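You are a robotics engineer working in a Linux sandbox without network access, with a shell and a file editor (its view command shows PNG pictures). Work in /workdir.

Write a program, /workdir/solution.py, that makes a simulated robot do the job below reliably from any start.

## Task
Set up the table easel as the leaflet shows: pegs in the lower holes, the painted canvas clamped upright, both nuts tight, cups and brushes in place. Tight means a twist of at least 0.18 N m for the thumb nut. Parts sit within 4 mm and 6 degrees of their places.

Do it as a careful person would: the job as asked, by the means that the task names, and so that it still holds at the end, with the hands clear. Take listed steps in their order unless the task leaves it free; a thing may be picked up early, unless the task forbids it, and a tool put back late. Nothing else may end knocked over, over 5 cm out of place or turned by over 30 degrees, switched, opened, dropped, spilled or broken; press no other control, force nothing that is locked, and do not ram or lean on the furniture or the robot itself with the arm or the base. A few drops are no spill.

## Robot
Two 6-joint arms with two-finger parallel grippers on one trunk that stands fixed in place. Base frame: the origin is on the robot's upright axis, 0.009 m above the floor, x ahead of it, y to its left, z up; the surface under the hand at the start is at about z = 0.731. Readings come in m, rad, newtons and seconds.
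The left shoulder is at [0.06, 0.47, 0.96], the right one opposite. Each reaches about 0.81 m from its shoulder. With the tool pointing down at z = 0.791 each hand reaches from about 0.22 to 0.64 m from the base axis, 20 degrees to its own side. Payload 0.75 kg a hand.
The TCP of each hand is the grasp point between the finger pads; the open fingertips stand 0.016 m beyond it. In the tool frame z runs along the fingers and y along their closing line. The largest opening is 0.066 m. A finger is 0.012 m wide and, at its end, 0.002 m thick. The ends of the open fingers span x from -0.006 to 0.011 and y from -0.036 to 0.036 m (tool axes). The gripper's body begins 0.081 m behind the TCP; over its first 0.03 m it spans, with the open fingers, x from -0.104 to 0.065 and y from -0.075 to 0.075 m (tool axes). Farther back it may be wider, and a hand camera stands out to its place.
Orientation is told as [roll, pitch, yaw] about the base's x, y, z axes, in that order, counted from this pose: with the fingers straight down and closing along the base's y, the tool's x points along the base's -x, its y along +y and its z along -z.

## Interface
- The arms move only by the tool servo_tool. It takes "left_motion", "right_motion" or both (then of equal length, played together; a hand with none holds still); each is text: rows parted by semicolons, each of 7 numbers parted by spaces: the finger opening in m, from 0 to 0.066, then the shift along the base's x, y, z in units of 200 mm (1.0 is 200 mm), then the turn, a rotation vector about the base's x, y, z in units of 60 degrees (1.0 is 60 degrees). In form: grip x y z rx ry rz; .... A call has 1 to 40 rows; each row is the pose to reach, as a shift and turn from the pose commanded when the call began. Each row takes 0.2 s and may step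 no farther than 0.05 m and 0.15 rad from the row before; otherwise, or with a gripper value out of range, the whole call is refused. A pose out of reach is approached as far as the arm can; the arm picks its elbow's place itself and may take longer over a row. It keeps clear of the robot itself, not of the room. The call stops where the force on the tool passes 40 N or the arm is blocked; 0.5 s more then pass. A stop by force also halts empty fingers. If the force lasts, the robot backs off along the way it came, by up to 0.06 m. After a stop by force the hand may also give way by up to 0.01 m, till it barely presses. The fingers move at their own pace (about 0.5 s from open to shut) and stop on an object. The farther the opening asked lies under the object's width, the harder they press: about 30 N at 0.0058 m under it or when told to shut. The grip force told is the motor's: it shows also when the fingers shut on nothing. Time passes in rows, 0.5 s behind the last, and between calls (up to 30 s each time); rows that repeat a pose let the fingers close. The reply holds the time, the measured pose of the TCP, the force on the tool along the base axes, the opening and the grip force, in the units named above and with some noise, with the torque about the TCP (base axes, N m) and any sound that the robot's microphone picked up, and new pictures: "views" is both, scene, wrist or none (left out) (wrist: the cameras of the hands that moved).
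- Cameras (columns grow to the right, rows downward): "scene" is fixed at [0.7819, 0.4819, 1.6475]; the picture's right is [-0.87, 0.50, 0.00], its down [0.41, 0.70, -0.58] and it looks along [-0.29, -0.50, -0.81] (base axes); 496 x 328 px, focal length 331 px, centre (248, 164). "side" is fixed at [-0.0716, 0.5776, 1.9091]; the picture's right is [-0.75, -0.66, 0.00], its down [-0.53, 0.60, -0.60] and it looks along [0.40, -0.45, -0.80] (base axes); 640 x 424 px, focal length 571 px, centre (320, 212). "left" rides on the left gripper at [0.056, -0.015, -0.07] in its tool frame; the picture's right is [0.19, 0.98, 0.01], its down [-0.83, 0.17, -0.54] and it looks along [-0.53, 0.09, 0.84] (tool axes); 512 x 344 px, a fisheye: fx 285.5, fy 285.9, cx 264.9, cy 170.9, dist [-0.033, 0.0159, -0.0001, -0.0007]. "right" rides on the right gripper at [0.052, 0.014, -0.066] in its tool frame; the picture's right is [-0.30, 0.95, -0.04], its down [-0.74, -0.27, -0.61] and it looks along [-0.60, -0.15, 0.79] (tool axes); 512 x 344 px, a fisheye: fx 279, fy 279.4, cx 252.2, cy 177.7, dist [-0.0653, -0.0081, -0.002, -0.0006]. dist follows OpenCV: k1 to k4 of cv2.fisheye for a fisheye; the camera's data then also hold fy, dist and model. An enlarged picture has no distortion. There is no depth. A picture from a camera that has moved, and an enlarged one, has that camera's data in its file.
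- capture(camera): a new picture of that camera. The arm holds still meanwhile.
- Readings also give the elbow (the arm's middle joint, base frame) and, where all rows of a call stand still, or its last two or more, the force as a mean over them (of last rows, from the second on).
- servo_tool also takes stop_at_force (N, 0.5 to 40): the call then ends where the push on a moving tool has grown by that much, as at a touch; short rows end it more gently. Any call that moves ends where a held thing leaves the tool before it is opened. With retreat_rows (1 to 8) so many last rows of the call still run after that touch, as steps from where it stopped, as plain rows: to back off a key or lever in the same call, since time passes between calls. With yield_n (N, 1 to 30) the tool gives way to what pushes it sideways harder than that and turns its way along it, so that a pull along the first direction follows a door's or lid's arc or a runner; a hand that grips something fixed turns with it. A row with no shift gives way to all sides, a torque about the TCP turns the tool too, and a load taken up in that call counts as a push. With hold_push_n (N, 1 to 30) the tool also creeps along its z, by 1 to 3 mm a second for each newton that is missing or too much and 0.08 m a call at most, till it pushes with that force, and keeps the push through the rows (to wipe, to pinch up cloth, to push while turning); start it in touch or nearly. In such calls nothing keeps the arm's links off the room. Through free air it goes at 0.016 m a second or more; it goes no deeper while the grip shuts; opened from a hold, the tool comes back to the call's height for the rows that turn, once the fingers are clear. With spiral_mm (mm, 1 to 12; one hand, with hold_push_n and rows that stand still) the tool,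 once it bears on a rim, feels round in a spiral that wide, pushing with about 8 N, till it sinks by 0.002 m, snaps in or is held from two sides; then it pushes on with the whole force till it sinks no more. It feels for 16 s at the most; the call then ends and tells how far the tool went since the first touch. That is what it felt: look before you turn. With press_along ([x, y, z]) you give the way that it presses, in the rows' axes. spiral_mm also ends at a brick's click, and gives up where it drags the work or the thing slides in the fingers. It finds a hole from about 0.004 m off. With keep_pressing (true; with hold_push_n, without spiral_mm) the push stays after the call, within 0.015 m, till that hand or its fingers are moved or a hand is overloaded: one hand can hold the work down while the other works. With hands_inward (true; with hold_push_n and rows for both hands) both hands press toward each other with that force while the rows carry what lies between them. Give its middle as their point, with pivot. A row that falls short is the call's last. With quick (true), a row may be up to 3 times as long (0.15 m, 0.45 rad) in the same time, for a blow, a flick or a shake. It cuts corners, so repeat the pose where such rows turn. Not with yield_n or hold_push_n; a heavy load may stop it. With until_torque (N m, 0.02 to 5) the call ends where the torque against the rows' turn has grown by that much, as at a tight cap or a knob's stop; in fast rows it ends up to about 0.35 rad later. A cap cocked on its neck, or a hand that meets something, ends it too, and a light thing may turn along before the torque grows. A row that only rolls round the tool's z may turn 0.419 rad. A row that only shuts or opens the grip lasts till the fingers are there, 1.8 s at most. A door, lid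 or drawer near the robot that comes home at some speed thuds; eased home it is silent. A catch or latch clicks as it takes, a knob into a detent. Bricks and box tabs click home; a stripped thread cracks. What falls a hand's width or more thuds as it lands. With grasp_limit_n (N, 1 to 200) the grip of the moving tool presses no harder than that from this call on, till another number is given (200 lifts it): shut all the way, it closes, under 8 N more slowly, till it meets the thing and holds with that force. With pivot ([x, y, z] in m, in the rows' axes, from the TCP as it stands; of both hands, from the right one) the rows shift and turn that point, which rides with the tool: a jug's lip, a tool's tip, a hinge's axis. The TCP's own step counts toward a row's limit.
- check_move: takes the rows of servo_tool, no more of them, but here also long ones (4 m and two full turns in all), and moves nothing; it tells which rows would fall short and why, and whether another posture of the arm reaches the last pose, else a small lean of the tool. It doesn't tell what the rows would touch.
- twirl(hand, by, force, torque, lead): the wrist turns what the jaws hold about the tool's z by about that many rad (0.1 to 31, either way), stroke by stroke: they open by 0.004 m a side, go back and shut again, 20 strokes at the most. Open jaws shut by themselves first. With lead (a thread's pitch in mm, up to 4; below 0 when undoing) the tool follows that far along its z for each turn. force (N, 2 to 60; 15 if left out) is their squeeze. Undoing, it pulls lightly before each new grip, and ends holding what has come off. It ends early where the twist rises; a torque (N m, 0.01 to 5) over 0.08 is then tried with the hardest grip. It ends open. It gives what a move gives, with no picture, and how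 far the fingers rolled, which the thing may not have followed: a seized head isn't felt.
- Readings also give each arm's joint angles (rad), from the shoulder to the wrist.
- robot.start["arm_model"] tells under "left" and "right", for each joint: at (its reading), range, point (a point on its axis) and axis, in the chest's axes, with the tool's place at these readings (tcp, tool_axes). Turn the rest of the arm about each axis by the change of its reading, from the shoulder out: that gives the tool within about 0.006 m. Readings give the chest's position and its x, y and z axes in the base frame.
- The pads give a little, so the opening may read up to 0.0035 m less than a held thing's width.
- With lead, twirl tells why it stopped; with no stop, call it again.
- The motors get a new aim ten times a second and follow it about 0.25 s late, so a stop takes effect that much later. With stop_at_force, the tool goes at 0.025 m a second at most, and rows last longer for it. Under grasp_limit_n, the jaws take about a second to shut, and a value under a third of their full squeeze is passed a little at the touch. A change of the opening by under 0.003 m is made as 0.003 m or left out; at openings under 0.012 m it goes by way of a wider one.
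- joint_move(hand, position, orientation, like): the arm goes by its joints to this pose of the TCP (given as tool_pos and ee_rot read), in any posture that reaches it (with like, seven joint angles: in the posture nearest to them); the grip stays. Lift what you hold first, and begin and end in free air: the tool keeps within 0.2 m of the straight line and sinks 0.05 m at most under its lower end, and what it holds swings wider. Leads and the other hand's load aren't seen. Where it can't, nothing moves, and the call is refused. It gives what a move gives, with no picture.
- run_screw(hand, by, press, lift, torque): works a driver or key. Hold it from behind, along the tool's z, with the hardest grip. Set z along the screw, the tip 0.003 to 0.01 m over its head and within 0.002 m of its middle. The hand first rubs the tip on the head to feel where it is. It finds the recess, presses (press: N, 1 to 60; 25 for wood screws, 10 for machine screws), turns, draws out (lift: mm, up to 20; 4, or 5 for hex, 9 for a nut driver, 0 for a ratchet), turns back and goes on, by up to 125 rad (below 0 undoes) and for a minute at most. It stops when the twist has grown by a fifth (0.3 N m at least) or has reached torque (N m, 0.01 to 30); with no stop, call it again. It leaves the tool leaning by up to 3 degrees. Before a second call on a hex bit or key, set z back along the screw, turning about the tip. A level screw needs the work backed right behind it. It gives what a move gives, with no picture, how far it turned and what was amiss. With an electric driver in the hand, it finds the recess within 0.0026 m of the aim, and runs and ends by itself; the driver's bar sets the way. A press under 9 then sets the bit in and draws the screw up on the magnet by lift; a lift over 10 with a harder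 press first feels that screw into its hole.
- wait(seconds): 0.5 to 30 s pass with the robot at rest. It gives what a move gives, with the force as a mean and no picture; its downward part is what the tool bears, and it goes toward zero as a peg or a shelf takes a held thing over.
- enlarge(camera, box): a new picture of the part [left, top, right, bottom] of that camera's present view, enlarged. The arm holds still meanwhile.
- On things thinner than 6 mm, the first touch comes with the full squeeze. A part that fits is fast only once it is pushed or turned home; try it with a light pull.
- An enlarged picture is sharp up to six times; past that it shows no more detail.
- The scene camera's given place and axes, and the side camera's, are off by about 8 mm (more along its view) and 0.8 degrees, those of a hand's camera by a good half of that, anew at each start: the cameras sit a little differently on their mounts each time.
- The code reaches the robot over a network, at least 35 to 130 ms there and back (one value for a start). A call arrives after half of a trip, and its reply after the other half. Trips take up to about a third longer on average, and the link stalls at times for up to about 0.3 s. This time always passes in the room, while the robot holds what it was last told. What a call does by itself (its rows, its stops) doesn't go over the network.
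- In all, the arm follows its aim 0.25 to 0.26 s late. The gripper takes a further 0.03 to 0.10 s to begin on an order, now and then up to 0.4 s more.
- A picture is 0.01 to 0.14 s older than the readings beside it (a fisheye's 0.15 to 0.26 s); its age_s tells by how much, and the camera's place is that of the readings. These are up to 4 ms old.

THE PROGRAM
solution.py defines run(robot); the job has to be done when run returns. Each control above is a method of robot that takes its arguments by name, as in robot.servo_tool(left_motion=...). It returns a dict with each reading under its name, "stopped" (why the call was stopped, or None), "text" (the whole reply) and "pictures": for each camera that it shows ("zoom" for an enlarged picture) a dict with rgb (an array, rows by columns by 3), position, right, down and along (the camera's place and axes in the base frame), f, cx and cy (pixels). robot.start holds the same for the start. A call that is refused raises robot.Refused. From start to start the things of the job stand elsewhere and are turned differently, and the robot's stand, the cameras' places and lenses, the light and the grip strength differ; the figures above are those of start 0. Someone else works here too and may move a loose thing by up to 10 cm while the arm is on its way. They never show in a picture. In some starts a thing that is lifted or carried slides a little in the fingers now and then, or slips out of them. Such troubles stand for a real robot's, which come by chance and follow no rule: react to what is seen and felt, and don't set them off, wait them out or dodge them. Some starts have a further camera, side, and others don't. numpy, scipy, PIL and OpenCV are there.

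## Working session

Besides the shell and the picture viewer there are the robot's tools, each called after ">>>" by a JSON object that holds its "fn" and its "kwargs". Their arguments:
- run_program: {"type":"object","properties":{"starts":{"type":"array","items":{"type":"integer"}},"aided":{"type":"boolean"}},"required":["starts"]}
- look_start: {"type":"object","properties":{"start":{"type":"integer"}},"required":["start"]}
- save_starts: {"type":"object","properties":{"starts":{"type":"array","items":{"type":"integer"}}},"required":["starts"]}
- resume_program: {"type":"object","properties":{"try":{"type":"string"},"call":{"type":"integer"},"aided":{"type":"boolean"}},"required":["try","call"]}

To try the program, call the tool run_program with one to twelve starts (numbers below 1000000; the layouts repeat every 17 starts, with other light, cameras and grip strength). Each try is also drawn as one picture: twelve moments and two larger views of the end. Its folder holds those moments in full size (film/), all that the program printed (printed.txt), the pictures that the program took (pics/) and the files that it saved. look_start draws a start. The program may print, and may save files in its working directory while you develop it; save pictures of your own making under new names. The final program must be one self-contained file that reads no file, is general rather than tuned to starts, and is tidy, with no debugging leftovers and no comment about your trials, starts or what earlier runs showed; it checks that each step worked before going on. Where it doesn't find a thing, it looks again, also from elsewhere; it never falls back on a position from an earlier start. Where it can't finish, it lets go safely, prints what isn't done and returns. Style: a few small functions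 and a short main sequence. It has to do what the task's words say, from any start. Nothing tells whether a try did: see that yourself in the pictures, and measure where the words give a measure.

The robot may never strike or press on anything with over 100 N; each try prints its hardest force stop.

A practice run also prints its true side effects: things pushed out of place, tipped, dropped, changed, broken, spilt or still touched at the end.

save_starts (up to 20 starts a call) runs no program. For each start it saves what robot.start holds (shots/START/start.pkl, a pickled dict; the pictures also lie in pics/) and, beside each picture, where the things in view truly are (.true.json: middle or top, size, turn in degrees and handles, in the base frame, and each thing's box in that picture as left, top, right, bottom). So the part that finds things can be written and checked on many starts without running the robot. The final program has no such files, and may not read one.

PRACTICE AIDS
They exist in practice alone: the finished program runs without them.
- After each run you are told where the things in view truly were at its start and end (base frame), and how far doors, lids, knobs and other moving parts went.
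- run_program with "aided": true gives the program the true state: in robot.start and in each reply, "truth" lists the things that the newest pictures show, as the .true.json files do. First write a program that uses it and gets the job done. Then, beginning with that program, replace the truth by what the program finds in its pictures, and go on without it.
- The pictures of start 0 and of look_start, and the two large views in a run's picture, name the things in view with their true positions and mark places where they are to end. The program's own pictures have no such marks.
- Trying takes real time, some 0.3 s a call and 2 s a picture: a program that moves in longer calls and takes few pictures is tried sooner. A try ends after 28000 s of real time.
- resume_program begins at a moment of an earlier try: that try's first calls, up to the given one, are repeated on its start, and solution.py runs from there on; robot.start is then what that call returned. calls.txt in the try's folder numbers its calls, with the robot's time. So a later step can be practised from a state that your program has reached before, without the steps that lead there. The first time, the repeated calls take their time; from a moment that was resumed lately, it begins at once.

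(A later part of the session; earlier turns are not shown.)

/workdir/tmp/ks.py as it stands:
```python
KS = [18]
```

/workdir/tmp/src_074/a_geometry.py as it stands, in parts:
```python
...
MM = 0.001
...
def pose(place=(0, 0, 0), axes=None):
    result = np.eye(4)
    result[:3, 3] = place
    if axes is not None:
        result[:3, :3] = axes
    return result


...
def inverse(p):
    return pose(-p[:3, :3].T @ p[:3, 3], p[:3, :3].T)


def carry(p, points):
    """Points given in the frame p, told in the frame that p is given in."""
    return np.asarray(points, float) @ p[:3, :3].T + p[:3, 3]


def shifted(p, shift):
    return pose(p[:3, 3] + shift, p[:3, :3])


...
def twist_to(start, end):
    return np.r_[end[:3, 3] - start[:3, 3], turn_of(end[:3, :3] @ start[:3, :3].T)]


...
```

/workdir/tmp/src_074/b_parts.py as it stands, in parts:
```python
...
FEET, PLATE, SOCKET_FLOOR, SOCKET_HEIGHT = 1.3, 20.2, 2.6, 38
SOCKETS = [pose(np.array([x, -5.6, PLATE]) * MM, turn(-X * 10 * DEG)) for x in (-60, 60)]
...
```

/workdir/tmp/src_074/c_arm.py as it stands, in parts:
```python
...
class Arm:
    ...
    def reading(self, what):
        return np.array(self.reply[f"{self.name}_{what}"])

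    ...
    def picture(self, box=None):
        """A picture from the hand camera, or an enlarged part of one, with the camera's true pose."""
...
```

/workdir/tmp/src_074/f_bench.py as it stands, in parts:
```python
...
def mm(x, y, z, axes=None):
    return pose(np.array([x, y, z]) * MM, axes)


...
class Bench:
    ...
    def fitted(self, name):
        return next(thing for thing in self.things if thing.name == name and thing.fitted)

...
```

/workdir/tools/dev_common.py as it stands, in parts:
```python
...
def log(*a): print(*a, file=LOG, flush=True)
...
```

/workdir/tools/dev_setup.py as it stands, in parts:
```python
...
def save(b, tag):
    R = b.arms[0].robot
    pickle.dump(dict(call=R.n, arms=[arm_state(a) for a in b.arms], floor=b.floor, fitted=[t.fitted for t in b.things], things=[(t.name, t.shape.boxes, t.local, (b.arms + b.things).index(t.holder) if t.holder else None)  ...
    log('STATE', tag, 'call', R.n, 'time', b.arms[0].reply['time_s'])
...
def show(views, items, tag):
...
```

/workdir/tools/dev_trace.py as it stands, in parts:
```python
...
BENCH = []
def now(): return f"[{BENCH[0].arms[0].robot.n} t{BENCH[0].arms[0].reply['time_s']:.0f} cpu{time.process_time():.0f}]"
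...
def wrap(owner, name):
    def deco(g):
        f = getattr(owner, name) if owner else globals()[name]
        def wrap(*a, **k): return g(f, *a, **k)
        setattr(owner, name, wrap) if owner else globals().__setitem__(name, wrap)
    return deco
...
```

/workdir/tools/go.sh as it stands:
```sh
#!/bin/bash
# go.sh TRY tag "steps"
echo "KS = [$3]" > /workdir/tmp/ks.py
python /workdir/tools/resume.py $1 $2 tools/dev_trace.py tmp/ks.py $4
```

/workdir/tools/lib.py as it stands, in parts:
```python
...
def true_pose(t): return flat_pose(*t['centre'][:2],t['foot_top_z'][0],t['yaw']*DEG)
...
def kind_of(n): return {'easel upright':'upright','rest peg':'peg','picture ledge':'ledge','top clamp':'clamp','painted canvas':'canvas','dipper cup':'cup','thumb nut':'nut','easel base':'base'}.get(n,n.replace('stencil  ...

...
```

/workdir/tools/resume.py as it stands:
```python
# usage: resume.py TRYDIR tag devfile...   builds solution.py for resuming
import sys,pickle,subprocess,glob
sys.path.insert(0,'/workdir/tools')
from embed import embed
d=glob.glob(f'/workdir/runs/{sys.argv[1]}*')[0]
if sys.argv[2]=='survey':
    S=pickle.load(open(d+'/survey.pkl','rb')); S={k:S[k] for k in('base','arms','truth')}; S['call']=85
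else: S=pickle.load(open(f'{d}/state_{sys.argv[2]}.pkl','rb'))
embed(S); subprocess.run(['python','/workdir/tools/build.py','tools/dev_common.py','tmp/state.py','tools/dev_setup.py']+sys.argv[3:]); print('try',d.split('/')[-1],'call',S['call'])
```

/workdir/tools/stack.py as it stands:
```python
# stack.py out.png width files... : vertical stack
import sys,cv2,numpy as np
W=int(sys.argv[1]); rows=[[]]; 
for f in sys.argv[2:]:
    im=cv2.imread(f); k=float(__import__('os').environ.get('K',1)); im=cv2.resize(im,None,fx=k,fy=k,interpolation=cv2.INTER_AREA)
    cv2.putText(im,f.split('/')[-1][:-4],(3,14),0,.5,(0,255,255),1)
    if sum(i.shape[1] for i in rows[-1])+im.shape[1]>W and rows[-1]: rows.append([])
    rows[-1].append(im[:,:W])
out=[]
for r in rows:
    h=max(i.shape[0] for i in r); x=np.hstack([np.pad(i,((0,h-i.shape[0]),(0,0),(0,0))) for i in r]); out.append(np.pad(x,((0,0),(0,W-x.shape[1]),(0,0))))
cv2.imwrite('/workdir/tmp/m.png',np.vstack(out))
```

View /workdir/runs/074_start143/film.png

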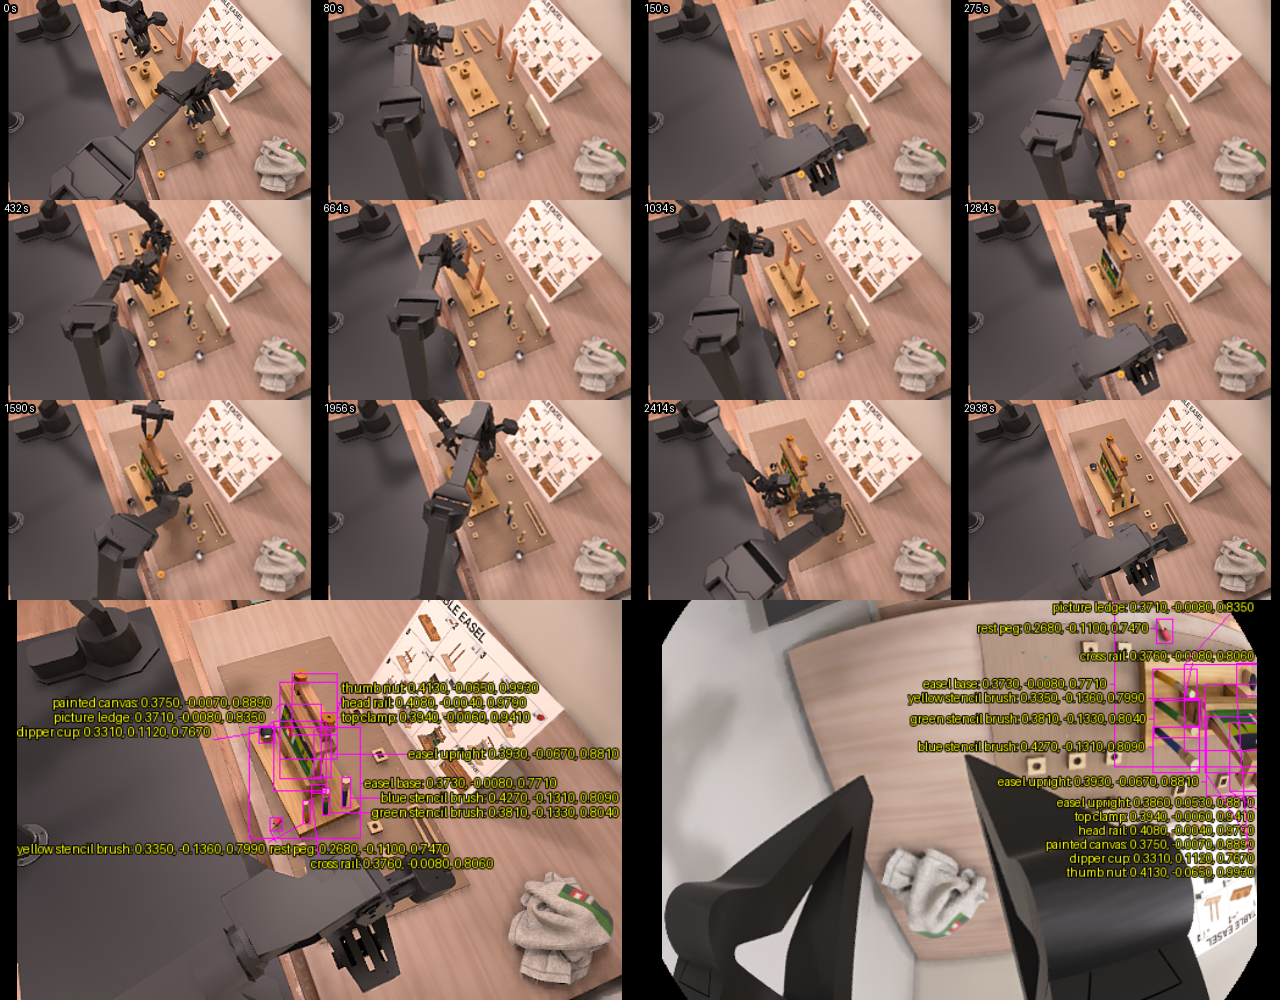

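```bash
cd /workdir; for d in runs/074_*; do echo == $d; grep -h "touch\|press\|helper\|CANVAS" $d/log.txt | cut -c1-100 | sed 's/\[[0-9]* t[0-9]* cpu[0-9]*\]//' | tr -d '\n' | tr -s ' ' | sed 's/ touch/\n touch/g'; echo; done; ls runs/074_start143/film; python - <<'E'
from PIL import Image
import glob
F=sorted(glob.glob('/workdir/runs/074_start143/film/*'))
for f in F: print(f[-20:],Image.open(f).size)
E
```

```text
== runs/074_start135

 touch right [ 0. -0.74 0.67] [ 0.2 -0. 0.6] [0.3 0.1 1.4] press True 2 [-1.3 -0.5 -1.8] [ 0.3 -0.2 4.9] helper [-1.5 -0.6 -1.9] [1.1 0.3 5.1] helper [-1.2 -0.2 -2.6] [0. 0.5 6.8]
 touch left [-0. 0.78 0.63] [ 1.4 -0.2 2.6] [0.3 0.2 0.8] press True 2 [ 0.2 0.2 -0.6] [-0.1 0.1 4.9] helper [-0. 0.3 -0.8] [ 1. -1. 5.3] helper [-0.3 0.4 -1.4] [-0.4 0.8 6.3] CANVAS [3.3 0. 0. ]
 touch right [-0. -0.1 0.99] [ 0.9 -0.9 -0.2] [-3. -2.3 1.1] CANVAS [1.7 0. 0. ]
== runs/074_start136
 ASTRAY right [ 0.7 0.8 6.2 0.4 -0.7 0. ] joints [ 0. -0.7 0. 0.1 -0. -
 touch right [-0. -0.74 0.67] [-0.4 -1. -0.5] [0.4 0.4 2.6] press True 2 [-1.4 -0.4 -2.2] [0.6 0.2 6.8] helper [-1.6 -0.6 -2.6] [0.3 1.1 5.9] helper [-0.2 -1.8 -2.8] [ 0.5 -0.1 8.5]
 touch left [-0. 0.78 0.63] [ 0.6 0.1 -0. ] [1.6 0. 1.1] press True 2 [-0.8 -0.3 -1.8] [ 0. -1.1 5.9] helper [-1.2 -0.4 -1.7] [ 0.5 -1. 6.3] helper [-1.7 -1.2 -2.3] [-0.9 -0.1 6.9] CANVAS [ 2.5 -0. -0. ]
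 touch right [ 0. -0.16 0.99] [-0.2 -0.1 0.6] [-3. -1.2 1.4] CANVAS [2.5 0. 0. ]
 touch right [-0. -0.16 0.99] [ 1. -2.5 -0.3] [-2.8 -2.1 1.9] CANVAS [ 0.8 -0. 0. ]
== runs/074_start140

 touch right [ 0. -0.74 0.67] [ 0.3 -0. 1.2] [-0.2 0.3 1.4] press True 2 [-0.3 0.1 -1.8] [ 0.6 -0.5 5.6] helper [-0.4 0.2 -2. ] [0.7 0.5 4.7] helper [-1.4 0.5 -2.2] [ 0.9 -0.1 6.6]
 touch right [-0. -0.78 0.63] [ 0.3 -0.2 -0. ] [0.2 0.4 1. ] press True 2 [-0.4 -0.4 -1.8] [0.2 0.6 5.6] helper [-0.2 0. -2.2] [ 0.1 -1.4 8.2] helper [ 0.9 -0.7 -2.8] [ 1.2 -1.2 6.6] CANVAS [1.2 0. 0. ]
== runs/074_start143

 touch right [-0. -0.78 0.63] [0.2 0.7 0.1] [0.9 0.5 1.3] press True 2 [ 0.6 1.4 -2.6] [ 0.4 -1.1 6.9] helper [ 1.2 1.6 -3.6] [1.3 0. 5.8] helper [-0.5 0.1 -6.2] [0.1 0. 2.4]
 touch left [0. 0.78 0.63] [ 0.3 1.3 -0.1] [ 0.8 -0.9 1. ] press True 2 [ 0.3 0.6 -1.6] [ 0.8 -0.5 6.6] helper [ 0.1 0.7 -1.7] [ 0.2 -0.5 6.4] helper [-1.4 -0.7 -2. ] [-0.3 -1.1 7.3] CANVAS [8.3 0. 0. ]
 touch right [-0. -0.1 0.99] [ 0.7 -0.9 -0.7] [-1.8 -1.5 1.4] CANVAS [ 3.2 -0. 0. ]
 touch right [-0. -0.1 0.99] [ 1.6 -2.1 -0.8] [-1.8 -2.3 1. ] CANVAS [1.5 0. 0. ]
== runs/074_start145

 touch right [-0. -0.74 0.67] [0.6 0.1 1.3] [ 0.5 -0.4 1.3] press True 2 [-0.2 0.1 -1.7] [-0.1 -0.3 5.1] helper [-0.3 0.2 -2. ] [0.3 0.3 4.5] helper [ 0.1 -0.1 -2.2] [ 0.5 -0.1 9.5]
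 touch left [0. 0.84 0.54] [-0.5 0.3 0.1] [0.2 0.3 1.2] press True 2 [-2.3 -0.1 -1.2] [0.4 0.1 4.5] helper [-2.3 -0.1 -1.3] [1.3 0.5 3.8] helper [-1.9 0.1 -1.5] [ 0. -0.1 6.2] CANVAS [1. 0. 0.]
== runs/074_start146

 touch right [-0. -0.74 0.67] [ 0.2 0. -0.1] [0.8 0.7 1.7] press True 2 [-0.3 0.5 -3.1] [-0.4 0.8 5.9] helper [-0.4 0.3 -3.4] [ 0.6 -1.2 6.6] helper [ 0.1 -0.2 -3.7] [-1. -0.4 8.8]
 touch left [0. 0.78 0.63] [-0.7 -0. -0.1] [-0.2 -0.2 0.5] press True 2 [-1.2 -0.2 -2.5] [-0.3 -0.4 6.9] helper [-1.5 -0.5 -2.7] [0.2 0.8 6.1] helper [-1.1 0.2 -3.1] [-0.4 0.3 7.3] CANVAS [2.8 0. 0. ]
 touch right [-0. -0.16 0.99] [ 0.4 -1.1 0.2] [-2.3 -2.1 1.5] CANVAS [ 3.3 -0. -0. ]
 touch right [ 0. -0.16 0.99] [ 0.5 -1.6 -1. ] [-1.7 -3.1 2.7] CANVAS [1.3 0. 0. ]
== runs/074_start149

 touch right [-0. -0.74 0.67] [ 0.2 -0.1 0.5] [-0.7 -0.3 1.1] press True 2 [-1.1 -0.1 -2.4] [0.6 1.5 5.1] helper [-1.2 -0.1 -2.9] [0.8 0.2 4. ] helper [-0.9 0.5 -3.3] [-0.7 -1. 5.1]
 touch left [-0. 0.78 0.63] [-0.2 0.8 0.7] [ 0.2 -0.4 1.1] press True 2 [-0.2 1.3 -1.9] [-0.2 1. 7. ] helper [-0.5 1.1 -2.2] [-0.8 0.6 8.5] helper [-0.4 1.4 -2.3] [-0.4 0.1 6.4] CANVAS [ 3.2 0. -0. ]
 touch right [ 0. -0.1 0.99] [ 0.6 -1.7 -1.3] [-2.3 -1.7 1.4] CANVAS [ 2.8 -0. 0. ]
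 touch right [-0. -0.1 0.99] [ 0.6 -1.8 -0.3] [-2.6 -2.7 1.1] CANVAS [2. 0. 0.]
 touch right [-0. -0.16 0.99] [ 0.2 -1.8 -0.4] [-2.3 -2.5 1.2] CANVAS [-0.8 0. 0. ]
== runs/074_start150

 touch left [-0. 0.74 0.67] [-0.8 0.1 0.3] [-0.1 -0.4 0.6] press True 2 [-0.3 -0. -2.2] [-1.5 0.7 5.6] helper [-0.1 0.2 -2.3] [0. 0.3 5.4] helper [ 1.9 0.8 -2.4] [-0.7 0. 7.5]
 touch left [0. 0.74 0.67] [-0.7 0. -0.5] [-0.2 -0.3 1.5] press True 2 [-0.1 0.1 -1.9] [-0.5 1.7 6.4] helper [-0. 0.2 -2. ] [0.1 0.1 7. ] helper [ 2.6 1.5 -2.2] [-0.2 0.5 7.6] CANVAS [2.3 0. 0. ]
 touch left [-0. 0.16 0.99] [ 0.3 0.7 -0.5] [-1.6 2.3 0.9] CANVAS [1.2 0. 0. ]
00_0s.png
01_80s.png
02_150s.png
03_275s.png
04_432s.png
05_664s.png
06_1034s.png
07_1284s.png
08_1590s.png
09_1956s.png
10_2414s.png
11_2938s.png
rt143/film/00_0s.png (640, 400)
t143/film/01_80s.png (640, 400)
143/film/02_150s.png (640, 400)
143/film/03_275s.png (640, 400)
143/film/04_432s.png (640, 400)
143/film/05_664s.png (640, 400)
43/film/06_1034s.png (640, 400)
43/film/07_1284s.png (640, 400)
43/film/08_1590s.png (640, 400)
43/film/09_1956s.png (640, 400)
43/film/10_2414s.png (640, 400)
43/film/11_2938s.png (640, 400)
```

```bash
cd /workdir && cat > tools/dev_peg2.py <<'E'

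def pegs(tag):
    b = BENCH[0]; R = b.arms[0].robot; T = {}
    if 'truth' not in R.start: return
    for cam in ('side', 'scene'):
        try:
            for t in R.capture(camera=cam).get('truth', []): T[t['name'], tuple(np.round(t['centre'], 2))] = t
        except R.Refused: pass
        if sum(k[0] == 'rest peg' for k in T) == 2: break
    else:
        for cam in ('right', 'left'):
            for t in R.capture(camera=cam).get('truth', []): T[t['name'], tuple(np.round(t['centre'], 2))] = t
    T = list(T.values()); base = next((t for t in T if t['name'] == 'easel base'), None)
    if not base: return
    if tag == 'start': log([t for t in T if t['name'] in ('rest peg', 'picture ledge')])
    F = inverse(shifted(true_pose(base), Z * FEET * MM) @ SOCKETS[0] @ mm(60, 0, SOCKET_FLOOR))
    log('PEGS', tag, *[f"{kind_of(t['name'])[:3]} {(carry(F, t['centre']) / MM).round(1).tolist()}/{t.get('tilt')}".replace(', ', ',') for n in ('rest peg', 'picture ledge', 'painted canvas') for t in sorted(T, key=lambda t: carry(F, t['centre'])[0]) if t['name'] == n], now())
def helper(a): L = BENCH[0].fitted('ledge').pose[:3, :3]; return f"{(twist_to(a.on, a.pose)[:3] @ L / MM).round(1)}{(a.reading('wrist_force') @ L).round()}"
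@wrap(None, 'tighten')
def _(f, b, *a): pegs('start'); f(b, *a); pegs('done')
@wrap(None, 'press')
def _(f, a, way): pegs('touch ' + helper(a)); r = f(a, way); pegs('press ' + helper(a)); return r
@wrap(Winder, 'come')
def _(f, w, *a):
    f(w, *a); pegs('come ' + helper(w.helper)); show([w.helper.picture()], [], 'helper')
@wrap(Winder, 'resists')
def _(f, w, *a):
    r = f(w, *a)
    if w.count % 2 == 1: pegs(f's{w.count} {helper(w.helper)}')
    return r
@wrap(Winder, 'twist')
def _(f, w): r = f(w); pegs(f'tw {helper(w.helper)}'); return r
E
tools/go.sh 074_start143 n9 "9" tools/dev_peg2.py; ls runs/074_start143/pics | sed 's/.*_//' | sort | uniq -c
```

```text
2597 lines
try 074_start143 call 810
     11 left.json
     11 left.png
     15 right.json
     15 right.png
      1 scene.json
      1 scene.png
      1 side.json
      1 side.png
    234 zoom.json
    234 zoom.png
```

>>> {"fn": "resume_program", "kwargs": {"try": "074_start143", "call": 810, "aided": true}}

```text
start 143: the program ran to its end; ended at 1801 s after 175 calls; force stops 0; side effects: none; picture: runs/075_start143/film.png
truly, at the start (base frame, m): easel base middle [0.373, -0.008, 0.771], turned -87.0 degrees; easel upright middle [0.572, 0.103, 0.858], turned 88.0 degrees; rest peg middle [0.594, -0.341, 0.757], turned -36.0 degrees; easel upright middle [0.567, -0.037, 0.858], turned 88.0 degrees; rest peg middle [0.334, -0.288, 0.757], turned -79.0 degrees; cross rail middle [0.31, 0.292, 0.747], turned 86.0 degrees; picture ledge middle [0.402, 0.28, 0.751], turned 83.0 degrees; top clamp middle [0.485, 0.258, 0.75], turned 93.0 degrees; head rail middle [0.575, 0.266, 0.746], turned 101.0 degrees; painted canvas middle [0.568, -0.272, 0.79], turned 88.0 degrees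; dipper cup middle [0.262, -0.061, 0.757], turned -17.0 degrees; dipper cup middle [0.422, -0.391, 0.759], turned -89.0 degrees; blue stencil brush middle [0.453, -0.247, 0.801], turned -156.0 degrees; green stencil brush middle [0.47, -0.204, 0.796], turned 160.0 degrees; yellow stencil brush middle [0.465, -0.333, 0.791], turned 52.0 degrees; thumb nut middle [0.259, -0.396, 0.742], turned -125.0 degrees
truly, at the end (base frame, m): easel base middle [0.374, -0.008, 0.771], turned -87.0 degrees; easel upright middle [0.386, 0.053, 0.881], turned 93.0 degrees; easel upright middle [0.393, -0.067, 0.881], turned 93.0 degrees; cross rail middle [0.376, -0.008, 0.806], turned 93.0 degrees; picture ledge middle [0.372, -0.007, 0.84], turned -87.0 degrees; top clamp middle [0.395, -0.005, 0.945], turned -87.0 degrees; head rail middle [0.409, -0.005, 0.979], turned 93.0 degrees; painted canvas middle [0.376, -0.007, 0.894], turned -87.0 degrees; dipper cup middle [0.26, -0.061, 0.757], turned -15.0 degrees; dipper cup middle [0.423, -0.391, 0.759], turned -89.0 degrees; blue stencil brush middle [0.453, -0.247, 0.801], turned -156.0 degrees; green stencil brush middle [0.47, -0.203, 0.796], turned 160.0 degrees; yellow stencil brush middle [0.465, -0.333, 0.791], turned 52.0 degrees; thumb nut middle [0.259, -0.396, 0.742], turned -125.0 degrees; thumb nut middle [0.407, 0.055, 0.993], turned -51.0 degrees
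fitted 10 [985 t1801 cpu8] MB 294
```

```bash
cd /workdir; cut -c1-420 runs/075_start143/log.txt | grep -v register; ls runs/075_start143; K=1.4 python tools/stack.py 1420 runs/075_start143/*helper*
```

```text
[{'name': 'rest peg', 'centre': [0.374, -0.068, 0.823], 'size': [0.014, 0.014, 0.034], 'yaw': -98.0, 'tilt': 83, 'foot_top_z': [0.812, 0.835]}, {'name': 'rest peg', 'centre': [0.366, 0.052, 0.823], 'size': [0.014, 0.014, 0.034], 'yaw': 104.0, 'tilt': 84, 'foot_top_z': [0.812, 0.835]}, {'name': 'picture ledge', 'centre': [0.373, -0.008, 0.84], 'size': [0.176, 0.048, 0.021], 'yaw': -87.0, 'tilt': 10, 'foot_top_z': [0.8
PEGS start peg [-60.3,-9.0,58.3]/84 peg [60.0,-7.3,58.6]/83 led [-0.0,-8.1,75.7]/10 can [-0.7,-11.5,129.9]/10 [814 t1461 cpu1]
STATE n9 call 814 time 1461.3
  touch right [-0.   -0.78  0.63] [1.2 0.4 0.8] [ 0.9 -0.1  1.1] [824 t1478 cpu4]
PEGS touch [-0.3  1.   1. ][0. 1. 1.] peg [-60.3,-9.0,58.3]/84 peg [60.0,-7.3,58.6]/83 led [-0.0,-8.1,75.7]/9 can [-0.7,-11.5,129.9]/11 [825 t1478 cpu4]
  press True 2 [ 1.1 -0.4 -2.1] [-0.4 -0.1  5.4]
PEGS press [ 0.5  1.4 -1.9][ 0. -1.  5.] peg [-60.3,-9.0,58.3]/84 peg [60.0,-7.3,58.6]/85 led [-0.1,-9.1,75.5]/5 can [0.3,-12.6,129.7]/11 [828 t1479 cpu4]
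    0 come nut moved [ 1.8  0.3  0.1 -0.5  0.6 -2.4] sup 0.89 78 0.95
PEGS come [ 0.2  1.1 -2.2][-0. -1.  5.] peg [-60.3,-9.0,58.3]/84 peg [60.0,-7.3,58.6]/85 led [-0.1,-9.3,76.5]/5 can [0.2,-13.6,129.6]/11 [835 t1488 cpu4]
  helper [ 0.7 -0.1 -2.4] [-0.5  0.1  5.4]
    stroke 1 left 135 (135.0, 6) 0.12  135 [ 0.5  0.  -0. ] T 0.05 F [-3. -5. -2.] 0.0259 [840 t1499 cpu4]
PEGS s1 [ 0.2  1.1 -2.4][-0. -2.  4.] peg [-60.3,-9.0,58.3]/84 peg [60.0,-7.3,58.6]/86 led [-0.1,-9.1,75.5]/4 can [0.2,-13.6,129.6]/11 [842 t1500 cpu4]
PEGS s3 [ 0.2  1.5 -2.5][ 0. -1.  4.] peg [-60.3,-9.9,58.1]/84 peg [59.9,-8.3,58.4]/86 led [-0.1,-10.1,75.3]/4 can [0.2,-14.5,129.4]/11 [851 t1525 cpu4]
PEGS s5 [ 0.2  1.6 -2.5][ 0. -1.  4.] peg [-60.3,-9.0,58.3]/84 peg [59.9,-8.3,58.4]/86 led [-0.1,-10.1,75.3]/4 can [0.2,-14.5,129.4]/11 [860 t1551 cpu4]
    stroke 7 left 135 (135.0, 6) 0.12  135 [-0.1  0.8  0.3] T 0.03 F [-4. -4. -1.] 0.0256 [867 t1577 cpu4]
PEGS s7 [ 0.4  1.6 -2.8][ 0. -0.  6.] peg [-60.3,-9.9,58.1]/84 peg [59.9,-9.2,58.2]/86 led [-0.2,-11.2,76.1]/4 can [0.1,-15.5,129.2]/11 [869 t1578 cpu4]
PEGS s9 [ 0.4  1.4 -3. ][-0. -1.  6.] peg [-60.3,-9.0,58.3]/84 peg [59.9,-9.2,58.2]/86 led [-0.2,-11.1,75.2]/4 can [0.1,-15.5,129.2]/12 [878 t1604 cpu4]
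PEGS s11 [ 0.5  1.6 -2.9][-0.  0.  5.] peg [-60.3,-9.0,58.3]/84 peg [59.9,-9.2,58.2]/86 led [-0.2,-11.1,75.2]/3 can [1.1,-15.6,129.2]/12 [887 t1634 cpu4]
    stroke 13 left 135 (135.0, 6) 0.12  135 [0.2 2.1 0.5] T 0.05 F [-4. -4. -3.] 0.0256 [894 t1660 cpu5]
PEGS s13 [ 0.6  1.8 -2.9][-0. -0.  5.] peg [-60.3,-9.9,58.1]/84 peg [58.9,-9.2,58.2]/87 led [-0.2,-11.1,75.2]/3 can [0.1,-16.5,129.0]/12 [896 t1662 cpu5]
PEGS s15 [ 0.5  1.7 -2.9][1. 1. 5.] peg [-60.3,-9.9,58.1]/84 peg [58.9,-9.2,58.2]/87 led [-0.2,-11.1,75.2]/3 can [1.1,-16.6,129.0]/12 [905 t1687 cpu5]
    stroke 17 left 135 (135.0, 6) 0.12 STOP 12 [-0.7 -0.   0.4] T -0.05 F [-5. -4. -1.] 0.0256 [913 t1709 cpu5]
PEGS s17 [ 0.6  1.7 -2.7][ 1. -2.  5.] peg [-60.3,-9.0,58.3]/84 peg [58.9,-9.2,58.2]/86 led [-0.2,-11.1,75.2]/4 can [0.1,-16.5,129.0]/12 [915 t1711 cpu5]
    stroke 18 left 135 (85.5, 2) 0.12 STOP 51 [0.3 0.5 0.5] T -0.01 F [-1. -1.  2.] 0.0259 [920 t1717 cpu5]
    twist 0.31 idle [ 2  2  1  0  4  2  2 -1  0] T [24 19 16 13  8 12 19 29 32] w [9 9 9 9 9 6 6 6 6] drift 1.3 lever 0.01 [944 t1746 cpu5]
PEGS tw [ 0.4  2.2 -2.3][ 0. -1.  7.] peg [-60.3,-9.0,58.3]/83 peg [58.9,-9.2,58.2]/86 led [-0.2,-11.2,76.1]/4 can [0.1,-16.7,130.0]/12 [945 t1746 cpu5]
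    twist 0.31 idle [ 1  0  1  1 -4  0  4 -1  2] T [27 31 32 23 20 13 12 11 20] w [6 6 6 9 9 9 9 6 6] drift 0.8 lever -0.0 [967 t1773 cpu5]
PEGS tw [ 0.3  1.7 -2.6][ 1. -1.  8.] peg [-61.3,-8.9,58.3]/83 peg [58.9,-9.2,58.2]/86 led [-1.2,-11.2,76.2]/4 can [0.1,-16.7,130.0]/12 [968 t1773 cpu5]
  helper [ 1.3 -0.2 -2.9] [ 0.4 -0.7  7.8]
    1 find_base base moved [ 0.2 -0.6  0.  -0.  -0.  -0.2] sup 0.89 65 0.95
    2 misplacement nut moved [ 0.2 -0.5 -0.3  0.6  0.7  4.8] sup 0.87 166 0.89
  MISPLACED nut [-0.4  1.6 -5.8] tilt 0.7
PEGS done peg [-60.3,-9.0,58.3]/84 peg [58.9,-8.2,58.4]/84 led [-1.1,-10.0,75.3]/6 can [-0.9,-15.5,129.2]/13 [984 t1796 cpu8]
STATE end call 984 time 1796.3
calls.txt
film
film.png
fit002.pkl
log.txt
pics
printed.txt
solution.py
state_end.pkl
state_n9.pkl
v001_helper.jpg
v002_misplacement_nut.jpg
```

View /workdir/tmp/m.png

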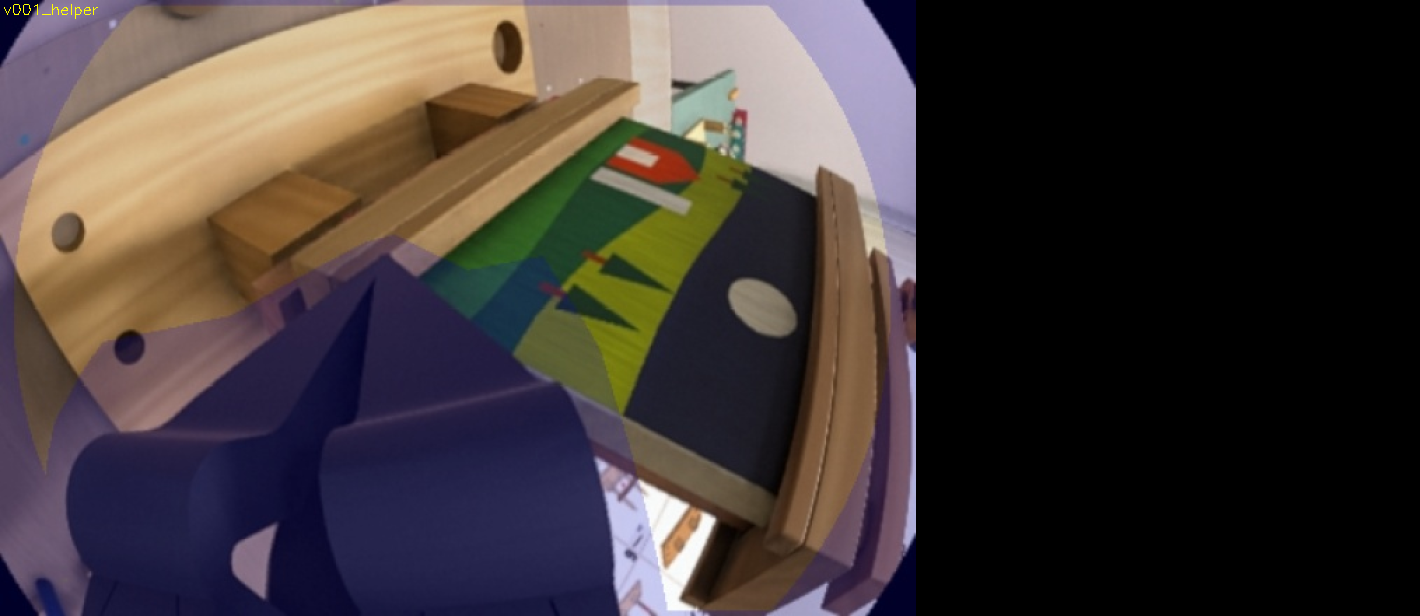

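```bash
cd /workdir && sed -n 808,830p runs/074_start143/calls.txt | cut -c1-260; ls runs/074_start143/pics | grep png | sed -n 150,175p | tr '\n' ' '; python - <<'E'
from PIL import Image
ims=[Image.open(f'/workdir/runs/074_start143/film/{n}.png').crop((190,70,350,250)).resize((640,720),Image.BICUBIC) for n in ('08_1590s','09_1956s')]
o=Image.new('RGB',(1280,720)); [o.paste(i,(640*k,0)) for k,i in enumerate(ims)]; o.save('/workdir/tmp/m.png')
E
```

```text
808 1458.7 s servo_tool
809 1459.8 s wait
810 1459.9 s enlarge
811 1464.1 s servo_tool
812 1469.3 s servo_tool
813 1471.1 s servo_tool
814 1471.9 s servo_tool
815 1472.8 s joint_move
816 1474.6 s servo_tool
817 1475.5 s servo_tool
818 1476.3 s servo_tool
819 1480.5 s servo_tool
820 1481.7 s wait
821 1481.8 s enlarge
822 1483.1 s servo_tool
823 1483.9 s servo_tool
824 1484.8 s joint_move
825 1487.2 s servo_tool
826 1488.4 s servo_tool
827 1494.7 s servo_tool
828 1495.9 s servo_tool
829 1500.5 s servo_tool
830 1501.8 s servo_tool
245_right.png 247_zoom.png 272_zoom.png 275_zoom.png 280_zoom.png 283_zoom.png 286_zoom.png 298_zoom.png 303_zoom.png 307_zoom.png 309_left.png 311_zoom.png 341_zoom.png 344_zoom.png 349_zoom.png 353_zoom.png 359_zoom.png 368_zoom.png 375_zoom.png 378_zoom.png 380_right.png 382_zoom.png 400_zoom.png 403_zoom.png 407_zoom.png 410_zoom.png 
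```

View /workdir/tmp/m.png

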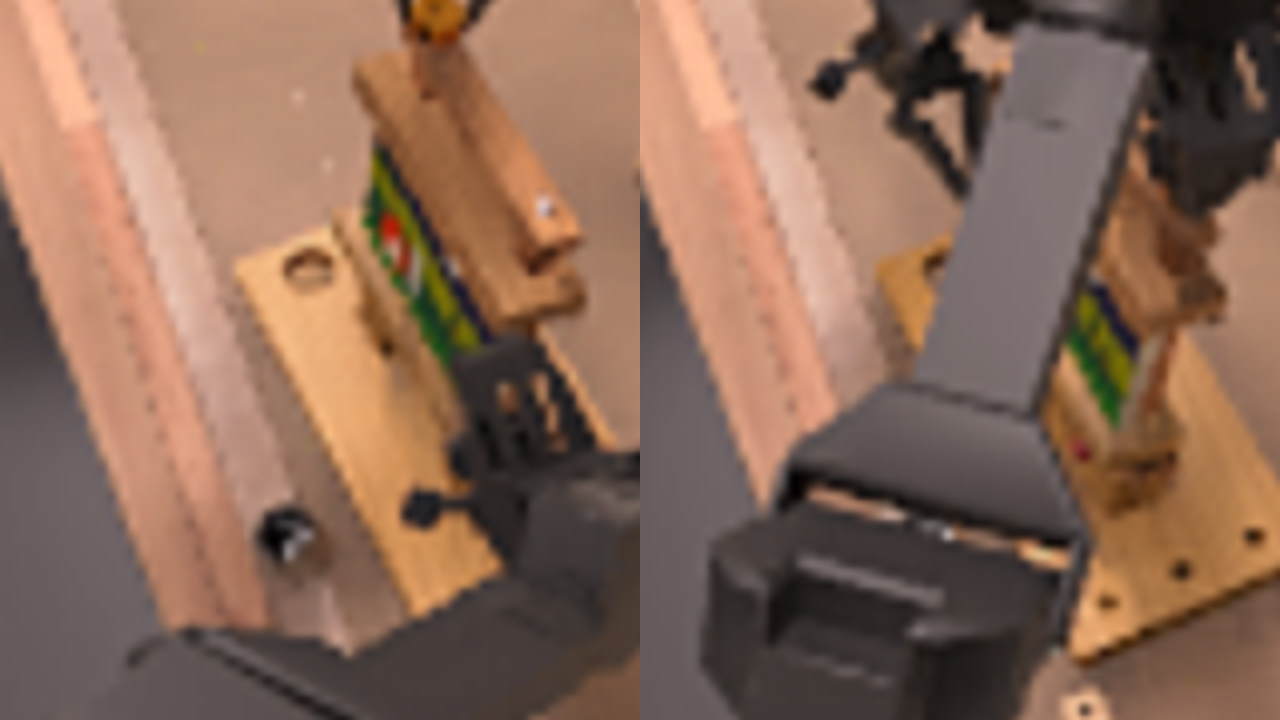

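```bash
cd /workdir && for d in runs/070_*; do echo == $d; grep -h "press\|helper" $d/log.txt | cut -c1-100 | tr -d '\n' | tr -s ' ' | sed 's/ press/\n press/g'; echo; done | grep .; grep -n "def chroma" -A8 src/*.py | cut -d- -f3-; grep -n "def box_around" -A12 src/*.py | cut -d- -f3-;  grep -n "def facing" -A8 src/*.py | cut -d- -f3-; grep -n "def sample" -A6 src/*.py | cut -d- -f3-; grep -n "cast\|tint" src/*.py | cut -c1-190; grep -n "def hand_beads" -B2 -A26 src/ee_grips.py src/e_plan.py | cut -d- -f3-
```

```text
== runs/070_start120
 press True 2 [-2.4 -1.1 -1.1] [1.3 0.6 5.1] helper [-2.4 -1.3 -1. ] [ 1.8 -0.7 3.8] helper [-2.2 -1.1 -0.4] [-1.6 0.3 1.4]
 press True 1 [ 0.4 -1.1 -0.6] [0.3 1.1 5.8] helper [ 0.1 -1.3 -0.8] [-0.2 0.2 5.8] helper [-0.2 -2. -0.1] [-1. 0.9 1.4]
== runs/070_start121
 press True 1 [-0.6 -0.4 -0.9] [1.1 0. 4.8] helper [-1.1 -0.3 -1.2] [-0.5 -1.1 4.6] helper [-2. 0.1 -1. ] [0.5 0.5 2.4]
 press True 2 [-0.9 0.6 -1. ] [-0.1 0.2 4.8] helper [-1.6 1.6 -1.5] [1.1 0.3 3.9] helper [-0.8 0.4 -0.8] [-1.2 -1.4 1.9]
== runs/070_start122
 press True 2 [-1.6 0.8 -1.1] [0.9 0.1 3.5] helper [-1.7 1. -1.2] [ 0.7 -0.2 4.3] helper [-2.4 1.7 -0.8] [-1.2 -0.5 1.5]
 press True 2 [-1.6 -0.3 -1.7] [ 1.2 -0.5 3.2] helper [-1.8 -0.4 -1.9] [ 0.8 -0.2 4.3] helper [-1.3 -0.9 -1.6] [-0.2 -0.4 0.8]
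== runs/070_start125
 press True 2 [ 1.2 0.9 -1.4] [-2.1 2.4 3.6] helper [ 1.8 1.2 -1.4] [-1.8 1.4 2.6] helper [ 2.2 1.3 -1.5] [-1.1 0.6 2.9]
 press True 1 [ 1.9 -0.1 -0.3] [-2.4 -0.9 3.3] helper [ 2.8 -0. -0.1] [-1. 0.5 4. ] helper [ 3.4 -0.2 0. ] [1.2 0.9 1.2]
== runs/070_start130
 press True 2 [-0.6 -0.6 -1.9] [-0.5 -1. 5.2] helper [-1. -0.2 -1.9] [ 0.1 -0.7 5.4] helper [-0.6 1. -2.1] [-1. 0.4 1.8]
 press True 2 [-0.6 -1.3 -1.4] [-0.4 0.6 5. ] helper [-1. -1.7 -1.6] [0.5 0.5 4.7] helper [-0.1 -1.5 -1.7] [-1.3 0.6 1.7]
== runs/070_start131
 press True 1 [ 1.5 0.8 -0.7] [-1.8 1.3 2.8] helper [ 1.8 0.9 -0.9] [-1.7 1.3 3.3] helper [ 2.6 0.6 -0.6] [0.2 0.6 1.5]
 press True 1 [ 1.2 0. -1.2] [-2. 2.2 5.7] helper [ 1.7 -0.5 -1.2] [-1.5 1.3 4.9] helper [ 1.9 -1.3 -0.5] [0.3 0.2 0. ]
== runs/070_start133
 press True 1 [1.6 0. 0.7] [-0.4 0.7 1.6] helper [1.5 0.6 0.2] [-2. -0.1 3.1] helper [4.8 1.9 0.9] [-0.8 -0.3 0. ]
 press True 1 [ 1. -0.9 -0.3] [-2.2 1.6 2.8] helper [ 1.1 -0.9 -0.3] [-1.3 2.3 3.3] helper [ 3.9 -0.5 -1. ] [-0.7 -0.7 0.3]
== runs/070_start134
 press True 2 [-2.3 -0.1 -2. ] [ 0.5 -0.3 4.7] helper [-2.5 0.4 -2.1] [1.4 0. 4.8] helper [-3.4 1.1 -1.6] [-0.1 0.2 1.5]
 press True 1 [ 0.5 -1.7 -0.4] [-0.3 0.9 4.5] helper [ 0.1 -2. -0.6] [0.8 0.8 5.1] helper [ 0.4 -2. -0.5] [-0.1 -0.3 2.2]
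src/d_vision.py:104:def chroma(tones):
    """Colours apart from their brightness: how much redder than green, and how much greener than blue."""
    return -np.diff(np.log(tones + 12))


def likeness(colour, tint):
    """From 0 to 1: how far colours depart from the mat's in the way that the tint does."""
    along, across = colour @ tint, colour @ (tint[1], -tint[0])
    return np.clip((along - 0.6 * abs(across)) / np.dot(tint, tint), 0, 1)
src/e_plan.py:161:def box_around(view, points, least=90):
    """The square of a picture that holds these points."""
    pixels = np.clip(view.pixels(points), 0, view.size)
    side = np.clip(np.ptp(pixels, axis=0).max() + 12, least, view.size.min())
    corner = np.clip((pixels.min(0) + pixels.max(0) - side) / 2, 0, view.size - side)
    return np.r_[corner, corner + side]
src/e_plan.py:146:def facing(direction, hint):
    """Axes whose z is the direction and whose x is as near to the hint as it can be."""
    z = unit(direction)
    y = unit(np.cross(z, hint))
    return np.stack([np.cross(y, z), y, z], -1)


def sighting_pose(arm, eye, target, spin=0.0):
    """The tool's pose at which its camera stands at the eye and sees the target past the fingers."""
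src/a_geometry.py:252:def sample(image, pixels, how=cv2.INTER_LINEAR, border=cv2.BORDER_REPLICATE):
    """The image's values at an array of (column, row) places."""
    flat = np.clip(pixels, -1e4, 1e4).reshape(-1, 2).astype(np.float32)
    count = len(flat)
    grid = np.resize(flat, (count // 1024 + 1, 1024, 2)) if count else np.zeros((1, 1, 2), np.float32)
    values = cv2.remap(image, grid, None, how, borderMode=border)
    return values.reshape((-1,) + image.shape[2:])[:count].reshape(pixels.shape[:-1] + image.shape[2:])
src/a_geometry.py:102:        self.tint = None                # how that colour departs from the mat's
src/a_geometry.py:131:        self.spots, self.tint = carry(at, other.spots), other.tint
src/a_geometry.py:134:    def coloured(self, tint, radii, *heights):
src/a_geometry.py:137:        self.tint = tint
src/a_geometry.py:213:        self.cast = np.zeros(2)                             # the mat's colour in this picture
src/b_parts.py:75:def brush_shape(height, radius, tint):
src/b_parts.py:78:    shape.coloured(tint, 1, *range(21, height - 36, 14))
src/c_arm.py:98:        self.opening, self.casts = WIDE_OPEN, []
src/d_vision.py:109:def likeness(colour, tint):
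src/d_vision.py:110:    """From 0 to 1: how far colours depart from the mat's in the way that the tint does."""
src/d_vision.py:111:    along, across = colour @ tint, colour @ (tint[1], -tint[0])
src/d_vision.py:112:    return np.clip((along - 0.6 * abs(across)) / np.dot(tint, tint), 0, 1)
src/d_vision.py:148:        return np.dstack([edge.real, edge.imag, plumb, chroma(flat) - view.cast, shown]) * shown[..., None]
src/d_vision.py:179:        colours = [(likeness(self.evidence(floor + height)[..., 3:], shape.tint), spots[storey(spots) == height], lambda yaw: 1)
src/e_plan.py:76:    return np.concatenate([centres, np.broadcast_to(spheres[:, 3:], centres.shape[:-1] + (1,))], -1)
src/ee_grips.py:126:    return costs.min(1), np.broadcast_to(choices, at.shape)[np.arange(len(grips)), best]
src/f_bench.py:172:            view.arm.casts.append(np.median(chroma(sample(view.blurred(1), pixels)), 0))
src/f_bench.py:173:        view.cast = np.median(view.arm.casts or [view.cast], 0)
src/g_search.py:13:    if shape.tint is None:
src/g_search.py:18:        seen += list(likeness(chroma(sample(view.blurred(1), pixels[view.shows(pixels)])) - view.cast, shape.tint))
src/g_search.py:52:    about = pose(carry(thing.pose, thing.shape.spots.mean(0)) if thing.shape.tint else thing.pose[:3, 3])


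src/e_plan.py:57:def hand_beads(arm, opening):
    finger = FINGER_BEADS + (0, opening / 2, 0, 0)
    camera = np.r_[arm.told_mount[:3, 3] - Z * 14 * MM, 13 * MM]
    return np.vstack([PALM_BEADS, camera, finger, finger * (1, -1, 1, 1)])


def shape_beads(shape):
    """Spheres that fill a shape."""
    spheres = []
    for middle, half in shape.boxes:
        radius = max(half.min(), 4 * MM)
        spans = [np.linspace(-1, 1, int(np.ceil(h / radius))) * max(h - radius, 0) for h in half]
        centres = carry(middle, np.stack(np.meshgrid(*spans), -1).reshape(-1, 3))
        spheres.append(np.c_[centres, np.full(len(centres), 1.3 * radius)])
    return np.vstack(spheres)


def placed(spheres, poses):
    centres = spheres[:, :3] @ np.swapaxes(poses[..., :3, :3], -1, -2) + poses[..., None, :3, 3]
    return np.concatenate([centres, np.broadcast_to(spheres[:, 3:], centres.shape[:-1] + (1,))], -1)


def arm_beads(arm, joints, hand):
    return np.concatenate([placed(spheres, poses) for spheres, poses in
                           zip((FOREARM_BEADS, FORK_BEADS, WRIST_BEADS, hand), links(joints, arm.shoulder))], -2)
```

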